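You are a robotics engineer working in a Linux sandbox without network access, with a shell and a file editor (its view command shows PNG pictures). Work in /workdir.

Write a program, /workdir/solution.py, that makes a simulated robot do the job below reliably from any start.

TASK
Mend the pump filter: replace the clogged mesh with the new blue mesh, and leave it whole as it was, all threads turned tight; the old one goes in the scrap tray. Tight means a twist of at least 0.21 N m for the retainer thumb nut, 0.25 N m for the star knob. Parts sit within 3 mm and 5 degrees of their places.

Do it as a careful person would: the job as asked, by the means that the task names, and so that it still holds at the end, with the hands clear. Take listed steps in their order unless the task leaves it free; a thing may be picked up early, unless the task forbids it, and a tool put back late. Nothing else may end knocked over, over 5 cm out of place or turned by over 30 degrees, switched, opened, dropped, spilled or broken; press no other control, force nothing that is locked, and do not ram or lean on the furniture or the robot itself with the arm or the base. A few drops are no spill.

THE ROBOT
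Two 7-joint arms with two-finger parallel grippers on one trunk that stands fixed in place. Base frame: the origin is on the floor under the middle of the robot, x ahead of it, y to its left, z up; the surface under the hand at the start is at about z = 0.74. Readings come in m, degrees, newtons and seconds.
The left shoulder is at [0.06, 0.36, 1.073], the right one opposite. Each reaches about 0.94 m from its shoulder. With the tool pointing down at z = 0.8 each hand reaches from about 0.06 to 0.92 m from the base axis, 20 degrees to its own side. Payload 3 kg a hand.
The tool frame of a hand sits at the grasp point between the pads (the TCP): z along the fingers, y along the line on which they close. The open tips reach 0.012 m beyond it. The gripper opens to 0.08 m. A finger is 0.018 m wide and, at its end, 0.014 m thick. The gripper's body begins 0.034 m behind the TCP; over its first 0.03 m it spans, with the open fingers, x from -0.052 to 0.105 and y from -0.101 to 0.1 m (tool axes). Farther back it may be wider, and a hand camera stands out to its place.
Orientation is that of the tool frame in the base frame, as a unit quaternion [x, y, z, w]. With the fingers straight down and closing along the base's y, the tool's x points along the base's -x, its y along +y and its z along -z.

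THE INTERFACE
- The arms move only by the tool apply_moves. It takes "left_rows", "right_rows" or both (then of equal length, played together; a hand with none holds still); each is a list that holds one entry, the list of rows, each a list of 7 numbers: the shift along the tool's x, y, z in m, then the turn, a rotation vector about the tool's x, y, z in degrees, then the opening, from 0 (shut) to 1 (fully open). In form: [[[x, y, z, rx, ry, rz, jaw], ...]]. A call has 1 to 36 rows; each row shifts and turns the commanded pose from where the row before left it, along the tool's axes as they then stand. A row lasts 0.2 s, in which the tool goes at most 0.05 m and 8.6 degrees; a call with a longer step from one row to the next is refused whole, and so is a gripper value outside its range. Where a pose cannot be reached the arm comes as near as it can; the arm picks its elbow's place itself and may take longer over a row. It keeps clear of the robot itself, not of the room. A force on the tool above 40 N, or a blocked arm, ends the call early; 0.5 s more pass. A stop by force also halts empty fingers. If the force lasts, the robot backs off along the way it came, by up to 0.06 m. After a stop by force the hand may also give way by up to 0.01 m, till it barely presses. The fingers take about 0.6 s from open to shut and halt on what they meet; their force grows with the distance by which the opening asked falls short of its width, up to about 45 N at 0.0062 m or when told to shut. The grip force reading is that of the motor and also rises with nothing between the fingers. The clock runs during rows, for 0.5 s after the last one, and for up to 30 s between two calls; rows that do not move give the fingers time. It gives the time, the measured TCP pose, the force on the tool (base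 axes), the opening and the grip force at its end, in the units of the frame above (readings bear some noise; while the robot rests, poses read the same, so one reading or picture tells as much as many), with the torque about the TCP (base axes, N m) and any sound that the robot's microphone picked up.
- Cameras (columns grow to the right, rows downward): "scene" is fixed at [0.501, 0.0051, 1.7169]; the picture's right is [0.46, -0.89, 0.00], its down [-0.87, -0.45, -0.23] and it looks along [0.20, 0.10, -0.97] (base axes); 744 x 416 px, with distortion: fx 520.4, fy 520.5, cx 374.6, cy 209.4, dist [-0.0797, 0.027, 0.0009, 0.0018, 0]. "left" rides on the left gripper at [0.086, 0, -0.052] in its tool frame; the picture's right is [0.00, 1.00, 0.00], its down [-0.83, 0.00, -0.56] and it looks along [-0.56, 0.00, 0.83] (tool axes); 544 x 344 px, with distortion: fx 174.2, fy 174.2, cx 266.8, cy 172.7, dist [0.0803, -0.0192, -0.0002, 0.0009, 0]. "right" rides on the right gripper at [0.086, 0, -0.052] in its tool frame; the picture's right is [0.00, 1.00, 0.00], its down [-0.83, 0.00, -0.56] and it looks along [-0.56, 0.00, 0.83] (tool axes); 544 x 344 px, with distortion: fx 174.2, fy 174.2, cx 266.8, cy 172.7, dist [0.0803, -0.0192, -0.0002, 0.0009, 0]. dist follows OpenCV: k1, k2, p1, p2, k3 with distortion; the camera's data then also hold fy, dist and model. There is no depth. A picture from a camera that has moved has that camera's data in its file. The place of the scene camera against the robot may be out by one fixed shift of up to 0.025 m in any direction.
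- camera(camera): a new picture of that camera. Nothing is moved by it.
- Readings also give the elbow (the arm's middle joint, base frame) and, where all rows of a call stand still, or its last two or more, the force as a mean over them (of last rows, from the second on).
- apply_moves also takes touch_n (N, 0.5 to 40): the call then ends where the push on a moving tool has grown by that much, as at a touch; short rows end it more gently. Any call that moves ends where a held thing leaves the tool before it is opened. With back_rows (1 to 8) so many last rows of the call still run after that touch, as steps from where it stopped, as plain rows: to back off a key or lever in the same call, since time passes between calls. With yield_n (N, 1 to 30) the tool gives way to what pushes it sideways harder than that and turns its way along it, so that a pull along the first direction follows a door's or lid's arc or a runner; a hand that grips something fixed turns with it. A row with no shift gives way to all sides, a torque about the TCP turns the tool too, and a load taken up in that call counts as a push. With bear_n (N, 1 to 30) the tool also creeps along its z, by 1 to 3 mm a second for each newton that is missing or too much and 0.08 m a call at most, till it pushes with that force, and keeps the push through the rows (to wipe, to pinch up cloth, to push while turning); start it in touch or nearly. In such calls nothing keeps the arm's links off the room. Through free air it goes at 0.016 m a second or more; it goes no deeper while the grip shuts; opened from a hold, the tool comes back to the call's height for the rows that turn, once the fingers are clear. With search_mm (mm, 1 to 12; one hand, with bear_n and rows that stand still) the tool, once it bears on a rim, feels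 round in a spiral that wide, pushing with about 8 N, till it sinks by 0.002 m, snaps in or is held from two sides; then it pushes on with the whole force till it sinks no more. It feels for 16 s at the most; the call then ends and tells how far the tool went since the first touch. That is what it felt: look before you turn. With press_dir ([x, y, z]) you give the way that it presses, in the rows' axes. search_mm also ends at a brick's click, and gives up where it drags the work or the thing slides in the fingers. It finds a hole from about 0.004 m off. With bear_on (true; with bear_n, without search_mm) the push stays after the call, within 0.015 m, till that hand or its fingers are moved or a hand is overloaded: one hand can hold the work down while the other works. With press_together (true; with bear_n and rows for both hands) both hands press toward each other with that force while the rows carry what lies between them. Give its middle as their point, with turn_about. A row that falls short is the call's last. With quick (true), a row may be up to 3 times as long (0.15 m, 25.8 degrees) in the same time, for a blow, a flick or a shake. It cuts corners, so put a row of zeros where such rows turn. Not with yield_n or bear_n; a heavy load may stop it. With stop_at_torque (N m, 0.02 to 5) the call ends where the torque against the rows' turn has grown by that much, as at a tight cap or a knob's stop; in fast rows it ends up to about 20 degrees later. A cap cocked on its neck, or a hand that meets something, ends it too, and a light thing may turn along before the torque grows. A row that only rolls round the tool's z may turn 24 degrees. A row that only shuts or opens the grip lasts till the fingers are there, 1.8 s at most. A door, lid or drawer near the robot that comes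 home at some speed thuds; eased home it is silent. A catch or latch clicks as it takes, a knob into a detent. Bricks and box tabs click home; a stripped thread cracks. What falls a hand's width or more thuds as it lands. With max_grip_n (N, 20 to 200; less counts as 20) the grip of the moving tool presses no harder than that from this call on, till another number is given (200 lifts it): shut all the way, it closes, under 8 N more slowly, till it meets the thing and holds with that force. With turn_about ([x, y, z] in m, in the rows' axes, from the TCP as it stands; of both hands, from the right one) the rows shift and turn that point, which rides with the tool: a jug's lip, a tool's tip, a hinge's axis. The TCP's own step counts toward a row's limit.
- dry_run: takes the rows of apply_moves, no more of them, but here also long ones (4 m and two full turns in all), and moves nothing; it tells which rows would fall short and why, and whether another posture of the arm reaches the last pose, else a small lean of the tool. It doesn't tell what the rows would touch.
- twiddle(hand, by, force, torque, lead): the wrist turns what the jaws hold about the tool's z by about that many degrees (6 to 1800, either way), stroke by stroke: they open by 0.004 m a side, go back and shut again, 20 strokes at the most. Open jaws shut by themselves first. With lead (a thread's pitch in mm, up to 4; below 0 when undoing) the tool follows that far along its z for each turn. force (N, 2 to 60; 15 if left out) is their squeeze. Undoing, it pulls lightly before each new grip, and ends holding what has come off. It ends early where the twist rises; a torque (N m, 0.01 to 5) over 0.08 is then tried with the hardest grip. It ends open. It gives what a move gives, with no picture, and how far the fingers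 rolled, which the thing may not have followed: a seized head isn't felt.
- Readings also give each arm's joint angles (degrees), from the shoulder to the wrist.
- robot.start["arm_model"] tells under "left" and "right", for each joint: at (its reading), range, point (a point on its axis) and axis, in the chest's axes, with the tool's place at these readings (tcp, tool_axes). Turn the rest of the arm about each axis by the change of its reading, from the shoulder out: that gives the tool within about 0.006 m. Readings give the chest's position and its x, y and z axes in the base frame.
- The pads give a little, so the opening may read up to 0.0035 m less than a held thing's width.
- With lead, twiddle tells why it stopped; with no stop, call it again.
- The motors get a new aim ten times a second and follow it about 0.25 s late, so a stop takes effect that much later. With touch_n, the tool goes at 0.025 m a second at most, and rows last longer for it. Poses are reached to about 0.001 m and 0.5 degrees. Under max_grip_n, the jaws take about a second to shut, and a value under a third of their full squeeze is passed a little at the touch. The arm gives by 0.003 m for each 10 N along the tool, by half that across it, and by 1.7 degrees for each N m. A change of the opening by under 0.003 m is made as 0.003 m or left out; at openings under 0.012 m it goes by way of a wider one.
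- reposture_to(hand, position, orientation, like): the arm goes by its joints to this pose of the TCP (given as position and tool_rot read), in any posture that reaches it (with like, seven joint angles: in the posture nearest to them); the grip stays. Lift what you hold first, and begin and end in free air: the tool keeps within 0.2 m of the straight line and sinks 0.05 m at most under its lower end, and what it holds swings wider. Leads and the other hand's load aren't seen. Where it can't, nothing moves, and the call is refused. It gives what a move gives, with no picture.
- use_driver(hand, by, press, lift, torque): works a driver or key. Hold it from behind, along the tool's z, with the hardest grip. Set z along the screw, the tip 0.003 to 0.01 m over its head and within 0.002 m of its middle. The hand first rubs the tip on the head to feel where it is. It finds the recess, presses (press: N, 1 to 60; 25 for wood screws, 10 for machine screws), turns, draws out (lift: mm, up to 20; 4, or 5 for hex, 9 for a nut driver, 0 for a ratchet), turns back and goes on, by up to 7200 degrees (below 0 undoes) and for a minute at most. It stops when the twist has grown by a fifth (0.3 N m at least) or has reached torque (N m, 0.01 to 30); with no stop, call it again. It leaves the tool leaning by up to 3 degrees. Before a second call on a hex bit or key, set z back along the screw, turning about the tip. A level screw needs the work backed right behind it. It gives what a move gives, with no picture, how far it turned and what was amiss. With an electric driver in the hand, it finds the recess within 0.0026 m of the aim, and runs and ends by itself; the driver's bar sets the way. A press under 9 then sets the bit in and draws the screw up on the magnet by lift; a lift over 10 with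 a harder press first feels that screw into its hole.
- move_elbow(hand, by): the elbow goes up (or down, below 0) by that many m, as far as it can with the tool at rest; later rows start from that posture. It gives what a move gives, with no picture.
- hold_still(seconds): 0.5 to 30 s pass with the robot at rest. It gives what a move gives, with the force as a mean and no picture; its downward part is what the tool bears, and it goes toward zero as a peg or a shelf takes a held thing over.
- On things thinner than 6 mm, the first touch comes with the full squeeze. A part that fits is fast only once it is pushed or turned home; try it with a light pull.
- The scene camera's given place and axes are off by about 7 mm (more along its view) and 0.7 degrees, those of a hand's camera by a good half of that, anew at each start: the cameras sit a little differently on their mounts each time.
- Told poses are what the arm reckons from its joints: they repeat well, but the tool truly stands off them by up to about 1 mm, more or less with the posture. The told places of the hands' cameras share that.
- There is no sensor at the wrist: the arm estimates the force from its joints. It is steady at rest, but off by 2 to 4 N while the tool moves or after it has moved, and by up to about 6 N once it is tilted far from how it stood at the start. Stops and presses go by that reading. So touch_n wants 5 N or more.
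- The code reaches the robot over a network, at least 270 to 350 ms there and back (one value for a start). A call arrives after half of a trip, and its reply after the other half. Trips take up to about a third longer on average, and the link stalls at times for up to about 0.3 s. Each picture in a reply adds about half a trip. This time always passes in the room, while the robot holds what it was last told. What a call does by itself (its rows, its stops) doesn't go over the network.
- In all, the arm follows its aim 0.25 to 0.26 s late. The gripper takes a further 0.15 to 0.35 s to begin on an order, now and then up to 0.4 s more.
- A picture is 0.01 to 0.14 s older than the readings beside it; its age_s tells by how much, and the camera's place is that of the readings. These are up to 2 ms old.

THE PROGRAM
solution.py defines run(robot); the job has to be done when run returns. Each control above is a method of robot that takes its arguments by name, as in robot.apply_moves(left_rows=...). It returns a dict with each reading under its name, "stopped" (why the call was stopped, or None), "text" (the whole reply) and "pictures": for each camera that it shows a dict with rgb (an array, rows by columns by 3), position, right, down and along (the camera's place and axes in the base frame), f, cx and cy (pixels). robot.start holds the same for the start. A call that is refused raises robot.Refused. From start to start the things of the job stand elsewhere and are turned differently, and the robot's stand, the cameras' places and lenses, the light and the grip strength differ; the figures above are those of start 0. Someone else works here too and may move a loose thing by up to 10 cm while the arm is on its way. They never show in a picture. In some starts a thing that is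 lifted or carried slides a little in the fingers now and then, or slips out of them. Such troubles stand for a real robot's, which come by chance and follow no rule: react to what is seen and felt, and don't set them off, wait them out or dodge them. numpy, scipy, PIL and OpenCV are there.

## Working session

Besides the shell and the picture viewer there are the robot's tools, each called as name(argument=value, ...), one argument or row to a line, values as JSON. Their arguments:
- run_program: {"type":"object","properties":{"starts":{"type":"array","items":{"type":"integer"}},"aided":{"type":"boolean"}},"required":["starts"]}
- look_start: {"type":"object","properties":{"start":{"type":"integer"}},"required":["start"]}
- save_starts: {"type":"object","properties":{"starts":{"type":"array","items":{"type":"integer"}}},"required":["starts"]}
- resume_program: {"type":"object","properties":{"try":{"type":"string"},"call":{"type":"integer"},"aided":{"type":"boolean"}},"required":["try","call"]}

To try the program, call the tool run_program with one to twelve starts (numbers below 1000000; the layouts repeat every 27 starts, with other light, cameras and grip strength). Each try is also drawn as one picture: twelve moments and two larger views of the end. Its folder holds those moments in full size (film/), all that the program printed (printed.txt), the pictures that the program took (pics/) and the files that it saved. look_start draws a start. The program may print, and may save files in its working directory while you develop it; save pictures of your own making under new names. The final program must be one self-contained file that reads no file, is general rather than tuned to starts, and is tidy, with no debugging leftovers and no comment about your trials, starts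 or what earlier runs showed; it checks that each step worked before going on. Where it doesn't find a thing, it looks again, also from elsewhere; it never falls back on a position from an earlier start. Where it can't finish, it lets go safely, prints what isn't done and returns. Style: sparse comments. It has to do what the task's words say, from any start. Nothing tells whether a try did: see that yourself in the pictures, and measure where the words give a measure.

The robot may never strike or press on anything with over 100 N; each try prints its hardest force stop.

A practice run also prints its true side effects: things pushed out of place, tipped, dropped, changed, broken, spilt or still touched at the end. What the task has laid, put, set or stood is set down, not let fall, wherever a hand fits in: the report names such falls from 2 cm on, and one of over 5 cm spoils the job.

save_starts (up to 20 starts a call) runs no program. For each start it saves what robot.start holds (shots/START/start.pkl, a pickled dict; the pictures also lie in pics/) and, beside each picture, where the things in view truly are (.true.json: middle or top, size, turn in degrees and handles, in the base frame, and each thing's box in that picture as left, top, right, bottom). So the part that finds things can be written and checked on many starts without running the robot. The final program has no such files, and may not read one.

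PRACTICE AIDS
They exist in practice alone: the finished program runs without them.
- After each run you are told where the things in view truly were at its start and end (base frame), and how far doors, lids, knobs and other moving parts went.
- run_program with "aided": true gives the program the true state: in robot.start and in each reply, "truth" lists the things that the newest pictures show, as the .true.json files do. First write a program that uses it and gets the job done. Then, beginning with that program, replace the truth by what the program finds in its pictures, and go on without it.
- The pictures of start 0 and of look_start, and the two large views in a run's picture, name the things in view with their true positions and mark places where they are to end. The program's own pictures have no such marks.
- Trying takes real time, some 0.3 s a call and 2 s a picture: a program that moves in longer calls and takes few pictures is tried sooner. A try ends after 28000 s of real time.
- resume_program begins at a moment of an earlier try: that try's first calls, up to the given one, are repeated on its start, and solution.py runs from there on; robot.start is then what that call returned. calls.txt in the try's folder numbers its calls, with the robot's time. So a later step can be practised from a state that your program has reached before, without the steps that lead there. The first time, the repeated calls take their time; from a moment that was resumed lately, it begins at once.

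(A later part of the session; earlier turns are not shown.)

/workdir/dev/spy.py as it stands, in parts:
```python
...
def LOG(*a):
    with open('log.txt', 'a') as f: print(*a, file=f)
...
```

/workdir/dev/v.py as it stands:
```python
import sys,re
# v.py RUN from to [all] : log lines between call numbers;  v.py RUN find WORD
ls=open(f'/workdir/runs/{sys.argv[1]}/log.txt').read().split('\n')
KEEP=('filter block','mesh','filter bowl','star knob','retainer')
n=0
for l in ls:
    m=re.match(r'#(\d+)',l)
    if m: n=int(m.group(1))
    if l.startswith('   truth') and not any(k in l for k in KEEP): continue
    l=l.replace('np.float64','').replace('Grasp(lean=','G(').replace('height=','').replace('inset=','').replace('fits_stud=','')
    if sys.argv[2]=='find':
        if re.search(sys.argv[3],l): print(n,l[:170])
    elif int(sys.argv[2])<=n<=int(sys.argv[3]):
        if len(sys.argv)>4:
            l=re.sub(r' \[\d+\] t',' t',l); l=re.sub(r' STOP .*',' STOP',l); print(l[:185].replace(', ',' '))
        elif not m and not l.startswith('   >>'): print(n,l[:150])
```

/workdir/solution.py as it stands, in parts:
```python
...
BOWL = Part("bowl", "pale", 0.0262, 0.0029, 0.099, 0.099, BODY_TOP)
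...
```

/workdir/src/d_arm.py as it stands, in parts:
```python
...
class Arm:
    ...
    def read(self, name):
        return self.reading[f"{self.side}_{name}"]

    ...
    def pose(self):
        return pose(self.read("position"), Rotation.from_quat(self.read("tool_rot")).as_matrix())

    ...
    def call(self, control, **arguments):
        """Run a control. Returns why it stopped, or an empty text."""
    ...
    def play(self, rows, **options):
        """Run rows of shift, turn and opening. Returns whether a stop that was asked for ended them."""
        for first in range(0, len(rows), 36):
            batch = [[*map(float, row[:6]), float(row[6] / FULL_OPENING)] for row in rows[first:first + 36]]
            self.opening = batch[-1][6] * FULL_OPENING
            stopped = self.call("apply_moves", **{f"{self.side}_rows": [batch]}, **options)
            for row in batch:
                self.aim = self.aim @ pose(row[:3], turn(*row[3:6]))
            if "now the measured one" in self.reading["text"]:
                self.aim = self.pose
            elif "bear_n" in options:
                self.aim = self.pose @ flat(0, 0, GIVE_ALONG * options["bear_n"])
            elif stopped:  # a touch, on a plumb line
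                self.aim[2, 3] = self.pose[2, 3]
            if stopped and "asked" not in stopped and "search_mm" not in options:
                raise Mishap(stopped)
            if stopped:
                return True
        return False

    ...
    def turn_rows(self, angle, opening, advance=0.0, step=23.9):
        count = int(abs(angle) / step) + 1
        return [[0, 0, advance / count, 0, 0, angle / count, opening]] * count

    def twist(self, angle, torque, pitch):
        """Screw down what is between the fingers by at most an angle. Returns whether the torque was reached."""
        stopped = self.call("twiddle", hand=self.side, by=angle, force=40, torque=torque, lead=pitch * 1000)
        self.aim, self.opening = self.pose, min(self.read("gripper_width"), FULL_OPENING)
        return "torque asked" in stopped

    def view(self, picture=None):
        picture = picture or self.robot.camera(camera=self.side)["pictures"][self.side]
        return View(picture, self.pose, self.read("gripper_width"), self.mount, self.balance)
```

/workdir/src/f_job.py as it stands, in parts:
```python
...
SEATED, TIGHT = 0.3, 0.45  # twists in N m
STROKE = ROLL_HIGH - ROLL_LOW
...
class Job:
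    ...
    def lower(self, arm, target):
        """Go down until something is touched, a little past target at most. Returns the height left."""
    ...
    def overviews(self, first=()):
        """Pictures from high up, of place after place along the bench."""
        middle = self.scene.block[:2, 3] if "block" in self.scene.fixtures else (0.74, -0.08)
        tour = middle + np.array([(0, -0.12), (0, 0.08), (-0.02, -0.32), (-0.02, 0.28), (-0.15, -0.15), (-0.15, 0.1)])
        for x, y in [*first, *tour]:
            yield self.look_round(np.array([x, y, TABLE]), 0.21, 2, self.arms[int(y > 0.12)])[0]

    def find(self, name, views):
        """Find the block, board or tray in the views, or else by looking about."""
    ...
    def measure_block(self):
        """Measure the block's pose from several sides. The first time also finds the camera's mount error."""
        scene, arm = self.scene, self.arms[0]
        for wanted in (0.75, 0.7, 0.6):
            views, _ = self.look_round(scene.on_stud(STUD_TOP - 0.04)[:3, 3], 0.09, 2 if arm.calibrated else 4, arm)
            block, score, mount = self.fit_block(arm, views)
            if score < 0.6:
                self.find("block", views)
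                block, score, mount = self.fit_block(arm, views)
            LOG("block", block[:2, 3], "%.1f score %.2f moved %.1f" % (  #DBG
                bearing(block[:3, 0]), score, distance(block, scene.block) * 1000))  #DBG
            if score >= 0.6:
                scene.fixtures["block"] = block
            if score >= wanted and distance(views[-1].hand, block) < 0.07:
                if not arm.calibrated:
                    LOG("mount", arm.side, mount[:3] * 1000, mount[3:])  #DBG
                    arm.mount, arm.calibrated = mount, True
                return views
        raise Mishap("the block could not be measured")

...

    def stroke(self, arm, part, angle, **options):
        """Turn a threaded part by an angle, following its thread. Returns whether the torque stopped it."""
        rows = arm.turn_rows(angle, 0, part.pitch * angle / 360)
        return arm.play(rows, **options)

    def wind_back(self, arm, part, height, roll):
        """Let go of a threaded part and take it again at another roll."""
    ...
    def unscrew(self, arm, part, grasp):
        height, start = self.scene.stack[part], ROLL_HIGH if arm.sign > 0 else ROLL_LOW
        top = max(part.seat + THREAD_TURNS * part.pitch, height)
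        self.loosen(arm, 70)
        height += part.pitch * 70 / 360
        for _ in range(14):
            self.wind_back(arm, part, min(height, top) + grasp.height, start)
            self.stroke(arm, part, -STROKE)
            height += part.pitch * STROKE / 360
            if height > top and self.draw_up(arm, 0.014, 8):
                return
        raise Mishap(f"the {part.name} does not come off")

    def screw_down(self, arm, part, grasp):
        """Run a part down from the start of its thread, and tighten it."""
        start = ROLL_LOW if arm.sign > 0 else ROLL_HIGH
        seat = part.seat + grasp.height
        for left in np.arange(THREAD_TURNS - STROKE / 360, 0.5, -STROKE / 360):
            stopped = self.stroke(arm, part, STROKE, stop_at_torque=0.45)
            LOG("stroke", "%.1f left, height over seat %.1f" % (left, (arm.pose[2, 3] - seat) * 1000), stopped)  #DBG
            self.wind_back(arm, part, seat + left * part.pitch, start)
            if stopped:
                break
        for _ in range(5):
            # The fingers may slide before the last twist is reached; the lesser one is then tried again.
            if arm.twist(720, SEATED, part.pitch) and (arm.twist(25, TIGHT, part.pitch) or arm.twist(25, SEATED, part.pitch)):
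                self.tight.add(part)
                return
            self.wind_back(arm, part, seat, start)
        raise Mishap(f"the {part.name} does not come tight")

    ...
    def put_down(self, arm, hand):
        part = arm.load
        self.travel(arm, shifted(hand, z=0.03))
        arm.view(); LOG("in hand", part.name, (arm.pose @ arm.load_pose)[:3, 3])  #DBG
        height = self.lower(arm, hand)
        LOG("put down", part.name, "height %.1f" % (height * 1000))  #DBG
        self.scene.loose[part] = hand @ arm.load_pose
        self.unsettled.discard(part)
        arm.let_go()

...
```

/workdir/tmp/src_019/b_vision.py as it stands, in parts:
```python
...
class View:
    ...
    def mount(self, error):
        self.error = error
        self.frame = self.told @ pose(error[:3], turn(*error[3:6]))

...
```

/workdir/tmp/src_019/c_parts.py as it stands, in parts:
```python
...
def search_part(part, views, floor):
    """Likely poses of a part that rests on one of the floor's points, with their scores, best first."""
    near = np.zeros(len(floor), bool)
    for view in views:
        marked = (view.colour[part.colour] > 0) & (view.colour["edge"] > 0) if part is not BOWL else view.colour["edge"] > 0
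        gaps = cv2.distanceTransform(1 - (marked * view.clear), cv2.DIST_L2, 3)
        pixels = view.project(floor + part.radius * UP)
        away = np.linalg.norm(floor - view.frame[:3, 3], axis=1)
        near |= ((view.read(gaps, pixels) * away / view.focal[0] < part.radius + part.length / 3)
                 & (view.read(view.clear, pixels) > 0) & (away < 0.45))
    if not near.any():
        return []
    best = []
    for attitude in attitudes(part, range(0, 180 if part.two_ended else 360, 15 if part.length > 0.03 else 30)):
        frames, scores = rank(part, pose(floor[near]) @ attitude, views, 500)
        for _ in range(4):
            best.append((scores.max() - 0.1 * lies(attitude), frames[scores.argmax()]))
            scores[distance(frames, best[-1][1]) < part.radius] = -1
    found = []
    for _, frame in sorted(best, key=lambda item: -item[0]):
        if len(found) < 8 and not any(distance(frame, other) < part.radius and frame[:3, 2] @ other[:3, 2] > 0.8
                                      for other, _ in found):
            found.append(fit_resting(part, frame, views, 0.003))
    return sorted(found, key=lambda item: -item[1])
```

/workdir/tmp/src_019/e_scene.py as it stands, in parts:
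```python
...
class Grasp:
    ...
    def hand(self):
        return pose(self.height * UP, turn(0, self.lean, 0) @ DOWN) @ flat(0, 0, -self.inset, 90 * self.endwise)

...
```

```bash
cd /workdir; for s in 70 56 73; do echo == $s; grep EXP runs/021_start$s/log.txt | python3 -c "
import sys,re
cur=None;out=''
for l in sys.stdin:
    n=[float(x) for x in re.findall(r'-?\d+\.?\d*',l)]
    m=l.split()[1]
    if m=='start': print('start yaw',n[-1]); continue
    if m!=cur: 
        if out: print(out)
        out=m+':';cur=m
    out+=' |%s F0 %.0f,%.0f F1 %.0f,%.0f,%.0f y%.0f'%('-' if n[0]<0 else '+',*n[1:6],n[-1])
print(out)
"; done; python3 dev/v.py 020_start70 27 62 a | grep -v "^   " | grep -E "13 rows|max_grip|touch|draw" | cut -c1-135
```

```text
== 70
start yaw -119.0
A: |- F0 -6,2 F1 -4,-4,-0 y-118 |- F0 -6,4 F1 4,4,-2 y-118 |- F0 -6,-0 F1 4,-2,-1 y-117 |- F0 0,1 F1 4,1,-1 y-117 |+ F0 0,-1 F1 -2,-3,0 y-117 |+ F0 2,1 F1 -2,-4,3 y-117 |+ F0 2,1 F1 -5,-1,2 y-118 |+ F0 1,1 F1 -8,1,2 y-118
C: |- F0 -8,-1 F1 3,3,7 y-118 |- F0 -8,-1 F1 -0,1,7 y-118 |- F0 -11,-1 F1 2,3,9 y-118 |- F0 -9,-2 F1 2,1,8 y-118 |+ F0 -4,0 F1 3,2,7 y-118 |+ F0 -6,0 F1 -2,3,9 y-118 |+ F0 -2,1 F1 -4,2,10 y-118 |+ F0 -6,0 F1 0,2,10 y-118
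D: |- F0 -8,-1 F1 -2,-2,2 y-118 |- F0 -8,-2 F1 -0,0,1 y-118 |- F0 -8,-2 F1 -2,1,4 y-118 |- F0 -4,-1 F1 -2,2,4 y-118 |+ F0 -2,2 F1 2,4,1 y-118 |+ F0 -5,2 F1 -1,1,1 y-118 |+ F0 -1,2 F1 4,5,1 y-118 |+ F0 -2,-1 F1 2,3,1 y-118
E: |- F0 -6,-1 F1 0,2,1 y-118 |- F0 -9,-0 F1 3,1,1 y-118 |- F0 -10,-0 F1 0,0,0 y-118 |- F0 -9,0 F1 1,0,-1 y-118 |+ F0 -3,2 F1 -4,-0,-1 y-118 |+ F0 -4,2 F1 -1,1,1 y-118 |+ F0 -3,1 F1 -2,1,-0 y-118 |+ F0 -5,3 F1 -2,0,2 y-118
B: |- F0 -8,1 F1 3,0,1 y-118 |- F0 -12,-3 F1 5,5,-0 y-118 |- F0 -9,-1 F1 -1,1,-2 y-118 |- F0 -7,-3 F1 -3,1,-2 y-118 |+ F0 -5,2 F1 -3,0,3 y-118 |+ F0 -7,1 F1 -6,3,3 y-118 |+ F0 -5,2 F1 -6,1,3 y-118 |+ F0 -4,0 F1 -11,-1,4 y-118
== 56
start yaw -110.0
A: |- F0 -5,-0 F1 3,-3,0 y-108 |- F0 0,1 F1 7,-1,-1 y-107 |- F0 0,-0 F1 7,5,-2 y-111 |- F0 -8,0 F1 -6,1,0 y-111 |+ F0 -4,4 F1 -7,2,1 y-111 |+ F0 -2,3 F1 -6,2,4 y-111 |+ F0 -5,0 F1 -8,0,3 y-111 |+ F0 -1,2 F1 -4,3,-0 y-111
C: |- F0 -5,-2 F1 7,2,7 y-111 |- F0 -5,-1 F1 4,1,8 y-111 |- F0 -5,0 F1 7,1,7 y-110 |- F0 -3,0 F1 -2,-2,8 y-110 |+ F0 -0,-0 F1 -4,1,12 y-110 |+ F0 0,-0 F1 -4,-1,12 y-110 |+ F0 -1,0 F1 -1,-1,10 y-110 |+ F0 -1,0 F1 -3,1,12 y-110
D: |- F0 -5,0 F1 -0,4,-0 y-110 |- F0 -5,-0 F1 1,2,4 y-110 |- F0 -3,-0 F1 3,4,0 y-110 |- F0 -5,0 F1 1,2,3 y-110 |+ F0 4,1 F1 5,4,1 y-110 |+ F0 -1,1 F1 2,2,1 y-110 |+ F0 -2,-1 F1 3,2,0 y-110 |+ F0 -0,-0 F1 0,3,0 y-110
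E: |- F0 -4,-1 F1 2,-0,-0 y-110 |- F0 -5,-2 F1 5,-0,1 y-110 |- F0 -3,-0 F1 2,-1,2 y-110 |- F0 -4,-0 F1 6,0,1 y-110 |+ F0 2,-2 F1 -3,0,-0 y-110 |+ F0 1,0 F1 -3,0,2 y-110 |+ F0 4,-1 F1 -4,0,2 y-110 |+ F0 5,1 F1 -4,1,2 y-111
B: |- F0 -7,-1 F1 2,1,-2 y-111 |- F0 -4,1 F1 4,1,0 y-110 |- F0 -3,1 F1 8,1,-2 y-109 |- F0 0,0 F1 8,0,1 y-109 |+ F0 3,-5 F1 5,-4,1 y-109 |+ F0 4,-3 F1 -1,-4,3 y-109 |+ F0 5,-2 F1 -4,-4,2 y-109 |+ F0 4,-3 F1 -4,-2,2 y-110
== 73
start yaw -61.0
A: |- F0 -7,-2 F1 -10,5,0 y-64 |- F0 3,3 F1 -6,-0,3 y-64 |- F0 4,1 F1 -10,1,2 y-62 |- F0 -4,-1 F1 -8,-1,2 y-65 |+ F0 -5,-0 F1 -6,-0,2 y-62 |+ F0 -8,4 F1 -7,4,-0 y-62 |+ F0 -8,5 F1 -6,4,1 y-62 |+ F0 -7,4 F1 -3,7,0 y-63
C: |- F0 5,1 F1 -1,0,10 y-63 |- F0 6,3 F1 -3,-1,10 y-63 |- F0 4,2 F1 0,-1,9 y-63 |- F0 -1,2 F1 -1,1,11 y-63 |+ F0 -2,-0 F1 6,4,9 y-63 |+ F0 -3,1 F1 6,3,8 y-63 |+ F0 -3,2 F1 4,-1,11 y-63 |+ F0 -3,-0 F1 4,3,11 y-63
D: |- F0 1,-0 F1 -2,0,3 y-63 |- F0 2,0 F1 -1,-1,1 y-63 |- F0 2,0 F1 -3,1,2 y-63 |- F0 -2,0 F1 -5,0,2 y-63 |+ F0 -4,2 F1 -5,-2,0 y-63 |+ F0 -3,1 F1 1,-3,-1 y-63 |+ F0 -1,0 F1 -2,-4,2 y-63 |+ F0 -1,1 F1 -4,-2,0 y-63
E: |- F0 4,1 F1 -3,1,3 y-63 |- F0 3,2 F1 -3,1,4 y-63 |- F0 5,1 F1 -6,0,3 y-63 |- F0 4,2 F1 -4,-0,1 y-63 |+ F0 -0,-0 F1 3,0,-2 y-63 |+ F0 0,1 F1 1,1,-4 y-62 |+ F0 1,2 F1 -3,1,-1 y-62 |+ F0 -3,0 F1 -4,0,0 y-62
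B: |- F0 1,3 F1 3,4,-1 y-62 |- F0 4,1 F1 -2,1,-0 y-62 |- F0 1,3 F1 -0,1,1 y-62 |- F0 1,2 F1 -2,2,-0 y-62 |+ F0 -2,2 F1 0,0,4 y-62 |+ F0 -2,2 F1 3,3,0 y-62 |+ F0 -3,1 F1 1,-2,2 y-61 |+ F0 -4,3 F1 -5,2,1 y-61
#29 t 71.7 1 rows r max_grip_n=200 p [0.7967 -0.0741 0.8958] tilt 0.5 F [-3.1 1.1 0.1] Tz -0.1 w 0.041 g 40.8 q [5 70 98] 
#30 t 75.1 13 rows r  p [0.7972 -0.0742 0.8967] tilt 0.3 F [-1.9 -0.3 0.4] Tz 0.13 w 0.041 g 40.9 q [-31 73 -190] 
#33 t 82.2 1 rows r max_grip_n=200 p [0.7964 -0.0738 0.8963] tilt 0.2 F [-4.2 0.8 0.4] Tz 0.0 w 0.041 g 40.4 q [5 69 98] 
#34 t 85.6 13 rows r  p [0.798 -0.0749 0.8971] tilt 0.3 F [-4.9 -2.0 -0.4] Tz 0.07 w 0.0409 g 41.1 q [-31 74 -190] 
#37 t 93.5 1 rows r max_grip_n=200 p [0.7972 -0.074 0.8974] tilt 0.4 F [-4.8 2.0 2.3] Tz -0.06 w 0.0408 g 40.9 q [5 70 98] 
#38 t 97.0 13 rows r  p [0.799 -0.0747 0.898] tilt 0.2 F [5.0 3.9 -0.3] Tz -0.05 w 0.0408 g 41.0 q [-31 74 -190] 
#41 t 104.3 1 rows r max_grip_n=200 p [0.7975 -0.0747 0.899] tilt 0.1 F [-0.6 1.9 -0.1] Tz -0.01 w 0.0408 g 40.5 q [8 70 97] 
#42 t 107.7 13 rows r  p [0.7985 -0.075 0.8997] tilt 0.1 F [1.2 -0.8 -0.2] Tz 0.04 w 0.0407 g 41.1 q [-30 73 -191] 
#45 t 115.7 1 rows r max_grip_n=200 p [0.7971 -0.0731 0.9002] tilt 0.1 F [-7.3 0.2 1.7] Tz 0.08 w 0.0407 g 40.3 q [7 70 97] 
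#46 t 119.3 13 rows r  p [0.7982 -0.0704 0.9013] tilt 0.1 F [0.8 7.6 -0.7] Tz -0.03 w 0.0406 g 40.5 q [-30 74 -190] 
#49 t 127.2 1 rows r max_grip_n=200 p [0.7969 -0.0732 0.9005] tilt 0.2 F [-8.0 2.7 -0.7] Tz 0.01 w 0.0403 g 41.0 q [9 70 97] 
#50 t 130.7 13 rows r  p [0.7968 -0.0728 0.9016] tilt 0.3 F [-9.5 2.6 0.1] Tz -0.01 w 0.0401 g 40.2 q [-29 74 -191] 
#53 t 138.5 1 rows r max_grip_n=200 p [0.7971 -0.0739 0.9014] tilt 0.2 F [-7.9 0.2 0.3] Tz 0.06 w 0.0401 g 40.9 q [10 71 97] 
#54 t 141.9 13 rows r  p [0.7984 -0.0766 0.9023] tilt 0.1 F [-6.9 -4.0 -0.6] Tz -0.05 w 0.0401 g 41.7 q [-28 73 -191] 
#55 t 143.5 5 rows r touch_n=8 p [0.7984 -0.0766 0.9023] tilt 0.3 F [-2.1 -1.8 -0.4] Tz -0.09 w 0.0401 g 40.8 q [-28 73 -191] STOP
draw up 0.014 True rose 0.3 [-2.1 -1.8 -0.4]
#59 t 152.3 1 rows r max_grip_n=200 p [0.799 -0.0736 0.9025] tilt 0.2 F [3.9 5.0 0.2] Tz 0.06 w 0.0401 g 41.3 q [11 71 96] 
#60 t 155.8 13 rows r  p [0.7996 -0.074 0.9038] tilt 0.5 F [7.1 0.9 -0.5] Tz 0.04 w 0.0401 g 41.6 q [-28 72 -191] 
#61 t 157.6 5 rows r touch_n=8 p [0.7983 -0.0735 0.9176] tilt 0.3 F [-1.0 -0.9 -1.9] Tz -0.12 w 0.0401 g 40.1 q [-27 74 -191] 
draw up 0.014 False rose 14.8 [-1.0 -0.9 -1.9]
#62 t 159.1 3 rows r touch_n=13 p [0.7981 -0.0736 0.9232] tilt 0.3 F [-1.1 -0.2 -1.6] Tz -0.04 w 0.0401 g 40.9 q [-27 75 -191] 
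draw up 0.0061666666666658765 False rose 6.4 [-1.1 -0.2 -1.6]
```

```bash
cd /workdir && for s in 70 56 73; do grep -B1 -A3 "yield_n" runs/021_start$s/log.txt | grep -v "^EXP\|^--" | sed -E 's/ \[[0-9]+\] t/ t/; s/, / /g' | cut -c1-140 | sed -n '1,8p;17,22p'; echo; done
```

```text
#128 t 262.0 1 rows r max_grip_n=200 p [0.7977 -0.0735 0.8954] tilt 0.3 F [-8.3 -0.8 1.2] Tz 0.05 w 0.0401 g 40.6 q [11 70 96] 
#129 t 266.7 14 rows r yield_n=3 p [0.798 -0.0735 0.8961] tilt 0.3 F [-1.8 -1.6 1.6] Tz 0.02 w 0.0401 g 40.7 q [-28 72 -191] 
#131 t 271.4 14 rows r  p [0.7981 -0.0749 0.8954] tilt 0.5 F [-2.0 0.9 -0.1] Tz -0.06 w 0.0551 g 0.2 q [11 70 96] 
#132 t 272.5 1 rows r  p [0.799 -0.0738 0.8966] tilt 0.5 F [-2.1 0.4 0.0] Tz -0.12 w 0.0551 g 0.0 q [11 71 96] 
#133 t 274.5 1 rows r max_grip_n=200 p [0.7981 -0.0734 0.8973] tilt 0.3 F [-8.3 -1.7 1.2] Tz -0.1 w 0.0401 g 41.5 q [11 71 96] 
#134 t 279.2 14 rows r yield_n=3 p [0.7983 -0.0734 0.8981] tilt 0.2 F [-0.5 0.3 1.2] Tz -0.04 w 0.0401 g 40.9 q [-28 73 -192] 
#136 t 283.6 14 rows r  p [0.7974 -0.0736 0.8976] tilt 0.2 F [-0.5 2.1 1.4] Tz 0.0 w 0.0551 g 0.0 q [11 70 97] 
#137 t 284.6 1 rows r  p [0.7987 -0.0737 0.8973] tilt 0.2 F [-3.6 1.5 1.0] Tz -0.04 w 0.0551 g 0.0 q [11 70 96] 
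#148 t 308.7 1 rows r max_grip_n=200 p [0.7987 -0.0732 0.8995] tilt 0.1 F [-2.0 1.8 0.7] Tz -0.07 w 0.0401 g 41.1 q [-28 73 -191] 
#149 t 313.4 14 rows r yield_n=3 p [0.7977 -0.073 0.8987] tilt 0.0 F [1.5 4.3 1.0] Tz -0.13 w 0.0401 g 40.9 q [11 70 96] 
#151 t 318.1 14 rows r  p [0.7978 -0.0741 0.8997] tilt 0.5 F [-0.7 1.5 1.0] Tz -0.07 w 0.0551 g 0.1 q [-28 72 -191] 
#152 t 319.3 1 rows r  p [0.7991 -0.0737 0.8988] tilt 0.2 F [-2.5 0.1 0.8] Tz -0.06 w 0.0551 g 0.1 q [-28 73 -191] 
#153 t 321.2 1 rows r max_grip_n=200 p [0.798 -0.0739 0.8978] tilt 0.2 F [-5.2 2.0 1.2] Tz 0.05 w 0.0401 g 40.9 q [-28 73 -191] 
#154 t 325.9 14 rows r yield_n=3 p [0.798 -0.0738 0.8971] tilt 0.2 F [-1.3 0.6 1.4] Tz -0.01 w 0.0401 g 40.9 q [11 71 97] 

#127 t 265.0 1 rows r max_grip_n=200 p [0.8156 -0.1643 0.8957] tilt 0.1 F [-4.8 0.4 1.0] Tz 0.01 w 0.0401 g 38.3 q [12 67 95] 
#128 t 269.7 14 rows r yield_n=3 p [0.817 -0.1649 0.8968] tilt 0.1 F [-0.4 3.9 -0.1] Tz -0.02 w 0.0401 g 38.4 q [-29 70 -190] 
#130 t 274.2 14 rows r  p [0.8166 -0.1661 0.8967] tilt 0.3 F [-0.4 0.3 1.5] Tz -0.08 w 0.0552 g 0.0 q [13 67 96] 
#131 t 275.3 1 rows r  p [0.8166 -0.166 0.8965] tilt 0.3 F [-0.2 0.0 1.3] Tz -0.1 w 0.0552 g 0.0 q [13 67 95] 
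#132 t 277.3 1 rows r max_grip_n=200 p [0.8156 -0.1654 0.8963] tilt 0.3 F [-4.9 -0.1 2.0] Tz -0.03 w 0.0401 g 38.1 q [13 67 95] 
#133 t 282.1 14 rows r yield_n=3 p [0.8161 -0.1655 0.8969] tilt 0.3 F [1.1 1.8 3.5] Tz -0.1 w 0.0401 g 37.4 q [-29 69 -190] 
#135 t 286.8 14 rows r  p [0.8156 -0.1654 0.8962] tilt 0.4 F [-0.1 0.3 0.1] Tz -0.03 w 0.0552 g 0.1 q [13 67 95] 
#136 t 287.8 1 rows r  p [0.8159 -0.1646 0.8973] tilt 0.4 F [-0.3 0.3 -0.3] Tz -0.08 w 0.0552 g 0.0 q [12 67 95] 
#147 t 311.6 1 rows r max_grip_n=200 p [0.8167 -0.1653 0.8991] tilt 0.2 F [4.1 1.3 0.5] Tz 0.01 w 0.0401 g 38.2 q [-28 70 -189] 
#148 t 316.3 14 rows r yield_n=3 p [0.8156 -0.1647 0.8985] tilt 0.2 F [4.6 4.5 0.7] Tz -0.06 w 0.0401 g 37.4 q [13 67 95] 
#150 t 321.3 14 rows r  p [0.815 -0.1654 0.8994] tilt 0.2 F [-0.8 0.7 1.3] Tz -0.15 w 0.0552 g 0.1 q [-28 70 -190] 
#151 t 322.3 1 rows r  p [0.8159 -0.1659 0.8993] tilt 0.2 F [-1.0 0.5 1.2] Tz -0.06 w 0.0552 g 0.1 q [-28 70 -190] 
#152 t 324.1 1 rows r max_grip_n=200 p [0.8158 -0.1655 0.899] tilt 0.2 F [-0.8 0.6 1.3] Tz -0.08 w 0.0401 g 37.6 q [-28 70 -189] 
#153 t 328.8 14 rows r yield_n=3 p [0.8156 -0.1654 0.8983] tilt 0.1 F [1.5 2.5 0.8] Tz -0.19 w 0.0401 g 37.7 q [13 67 96] 

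#128 t 261.2 1 rows r max_grip_n=200 p [0.7416 -0.0569 0.8961] tilt 0.3 F [1.3 -0.2 2.4] Tz 0.16 w 0.04 g 44.0 q [10 60 95] 
#129 t 265.9 14 rows r yield_n=3 p [0.7411 -0.0565 0.897] tilt 0.1 F [-2.4 0.4 2.9] Tz -0.18 w 0.04 g 44.6 q [-33 64 -185] 
#131 t 270.4 14 rows r  p [0.7418 -0.0564 0.8963] tilt 0.1 F [-1.3 0.9 0.9] Tz -0.05 w 0.055 g 0.1 q [11 60 95] 
#132 t 271.5 1 rows r  p [0.741 -0.0574 0.8964] tilt 0.1 F [0.2 1.0 1.5] Tz -0.04 w 0.055 g 0.1 q [11 60 95] 
#133 t 273.4 1 rows r max_grip_n=200 p [0.7415 -0.0573 0.8965] tilt 0.1 F [1.5 0.5 0.1] Tz 0.01 w 0.04 g 44.0 q [10 60 95] 
#134 t 278.1 14 rows r yield_n=3 p [0.7407 -0.0567 0.8976] tilt 0.1 F [-0.7 -1.3 0.7] Tz 0.0 w 0.04 g 43.6 q [-33 64 -185] 
#136 t 282.5 14 rows r  p [0.7404 -0.0562 0.8971] tilt 0.4 F [-0.5 0.3 1.3] Tz 0.11 w 0.055 g 0.2 q [11 60 95] 
#137 t 283.6 1 rows r  p [0.7404 -0.0562 0.8973] tilt 0.2 F [-0.2 0.7 1.4] Tz 0.11 w 0.055 g 0.1 q [11 60 95] 
#148 t 307.3 1 rows r max_grip_n=200 p [0.7409 -0.0565 0.8988] tilt 0.1 F [-3.8 2.0 0.5] Tz -0.06 w 0.04 g 43.9 q [-33 64 -185] 
#149 t 311.9 14 rows r yield_n=3 p [0.7416 -0.0573 0.898] tilt 0.3 F [-5.1 -2.1 0.0] Tz 0.08 w 0.04 g 43.8 q [11 60 95] 
#151 t 316.4 14 rows r  p [0.7419 -0.0555 0.8993] tilt 0.0 F [-0.3 1.4 -1.0] Tz 0.0 w 0.055 g 0.1 q [-33 64 -185] 
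#152 t 317.5 1 rows r  p [0.7414 -0.0571 0.8992] tilt 0.0 F [-0.6 -0.2 -0.7] Tz 0.0 w 0.055 g 0.2 q [-33 64 -185] 
#153 t 319.4 1 rows r max_grip_n=200 p [0.7408 -0.0565 0.8982] tilt 0.1 F [-3.2 1.0 -1.1] Tz -0.09 w 0.04 g 43.7 q [-33 64 -185] 
#154 t 324.1 14 rows r yield_n=3 p [0.7415 -0.057 0.8973] tilt 0.1 F [1.1 -3.4 -1.2] Tz -0.01 w 0.04 g 43.3 q [11 60 95] 
```

```bash
cd /workdir && python3 - <<'E'
def sub(p, a, b):
    s=open(p).read(); assert s.count(a)==1,(p,a,s.count(a)); open(p,'w').write(s.replace(a,b))
sub('src/d_arm.py','''            if "now the measured one" in self.reading["text"]:
''','''            if "now the measured one" in self.reading["text"] or "yield_n" in options:
''')
J='src/f_job.py'
sub(J,'''    def stroke(self, arm, part, angle, **options):
        """Turn a threaded part by an angle, following its thread. Returns whether the torque stopped it."""
        rows = arm.turn_rows(angle, 0, part.pitch * angle / 360)
        return arm.play(rows, **options)

''','')
sub(J,'''            self.stroke(arm, part, -STROKE)
''','''            arm.play([[0] * 7] + arm.turn_rows(-STROKE, 0), yield_n=3)  # a stiff hand would walk the block round
''')
sub(J,'''            stopped = self.stroke(arm, part, STROKE, stop_at_torque=0.45)
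''','''            stopped = arm.play(arm.turn_rows(STROKE, 0, part.pitch * STROKE / 360), stop_at_torque=TIGHT)
''')
sub(J,'''            if arm.twist(720, SEATED, part.pitch) and (arm.twist(25, TIGHT, part.pitch) or arm.twist(25, SEATED, part.pitch)):
''','''            if arm.twist(720, SEATED, part) and (arm.twist(25, TIGHT, part) or arm.twist(25, SEATED, part)):
''')
sub('src/d_arm.py','''    def twist(self, angle, torque, pitch):
        """Screw down what is between the fingers by at most an angle. Returns whether the torque was reached."""
        stopped = self.call("twiddle", hand=self.side, by=angle, force=40, torque=torque, lead=pitch * 1000)
''','''    def twist(self, angle, torque, part):
        """Screw down the part between the fingers by at most an angle. Returns whether the torque was reached."""
        stopped = self.call("twiddle", hand=self.side, by=angle, force=40, torque=torque, lead=part.pitch * 1000)
''')
sub(J,'''        scene, arm = self.scene, self.arms[0]
        for wanted in (0.75, 0.7, 0.6):
''','''        scene, arm, tour = self.scene, self.arms[0], self.overviews()
        for attempt, wanted in enumerate((0.75, 0.7, 0.6, 0.6)):
''')
sub(J,'''                self.find("block", views)
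                block, score''','''                self.find("block", next(tour) if attempt else views)
                block, score''')
sub('src/c_parts.py','''        marked = (view.colour[part.colour] > 0) & (view.colour["edge"] > 0) if part is not BOWL else view.colour["edge"] > 0
''','''        marked = (view.colour["edge"] > 0) & ((view.colour[part.colour] > 0) | (part is BOWL))
''')
E
python3 dev/build.py final && awk 'length>120{print FILENAME": "FNR": "length}' solution.py; grep -n "LOG\|DBG\|Spy" solution.py
python3 - <<'E'
import ast,re,collections
s=open('/workdir/solution.py').read(); t=ast.parse(s)
names=[]
for n in ast.walk(t):
    if isinstance(n,(ast.FunctionDef,ast.ClassDef)): names.append(n.name)
for n in t.body:
    if isinstance(n,ast.Assign):
        for x in ast.walk(n.targets[0]):
            if isinstance(x,ast.Name): names.append(x.id)
    if isinstance(n,(ast.Import,ast.ImportFrom)): names+= [a.asname or a.name for a in n.names]
print('unused:',[n for n in names if len(re.findall(r'\b'+n+r'\b',s))<2])
for f in ast.walk(t):
    if isinstance(f,ast.FunctionDef):
        st={x.id for x in ast.walk(f) if isinstance(x,ast.Name) and isinstance(x.ctx,ast.Store)}|{a.arg for a in f.args.args}
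        ld={x.id for x in ast.walk(f) if isinstance(x,ast.Name) and isinstance(x.ctx,ast.Load)}
        u=st-ld-{'_','self'}
        if u: print(f.name,u)
attrs=collections.Counter(x.attr for x in ast.walk(t) if isinstance(x,ast.Attribute) and isinstance(x.ctx,ast.Load))
print('attrs never read:',{x.attr for x in ast.walk(t) if isinstance(x,ast.Attribute) and isinstance(x.ctx,ast.Store) and not attrs[x.attr]})
E
```

```text
1408 lines
unused: ['run']
put_down {'height'}
attrs never read: {'error'}
```

```bash
cd /workdir && grep -n "\.error" dev/*.py | head -3; python3 - <<'E'
def sub(p, a, b):
    s=open(p).read(); assert s.count(a)==1,(p,a,s.count(a)); open(p,'w').write(s.replace(a,b))
sub('src/b_vision.py','''        self.error = error
''','')
sub('src/f_job.py','''        height = self.lower(arm, hand)
        LOG("put down", part.name, "height %.1f" % (height * 1000))  #DBG
''','''        self.lower(arm, hand)
        LOG("put down", part.name, "height %.1f" % ((arm.pose[2, 3] - hand[2, 3]) * 1000))  #DBG
''')
E
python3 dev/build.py
```

```text
dev/t24.py:20:        R.append((s,b,vs[0].error.copy(),ks,(f[2,3]-KNOB.seat)*1000))
1472 lines
```

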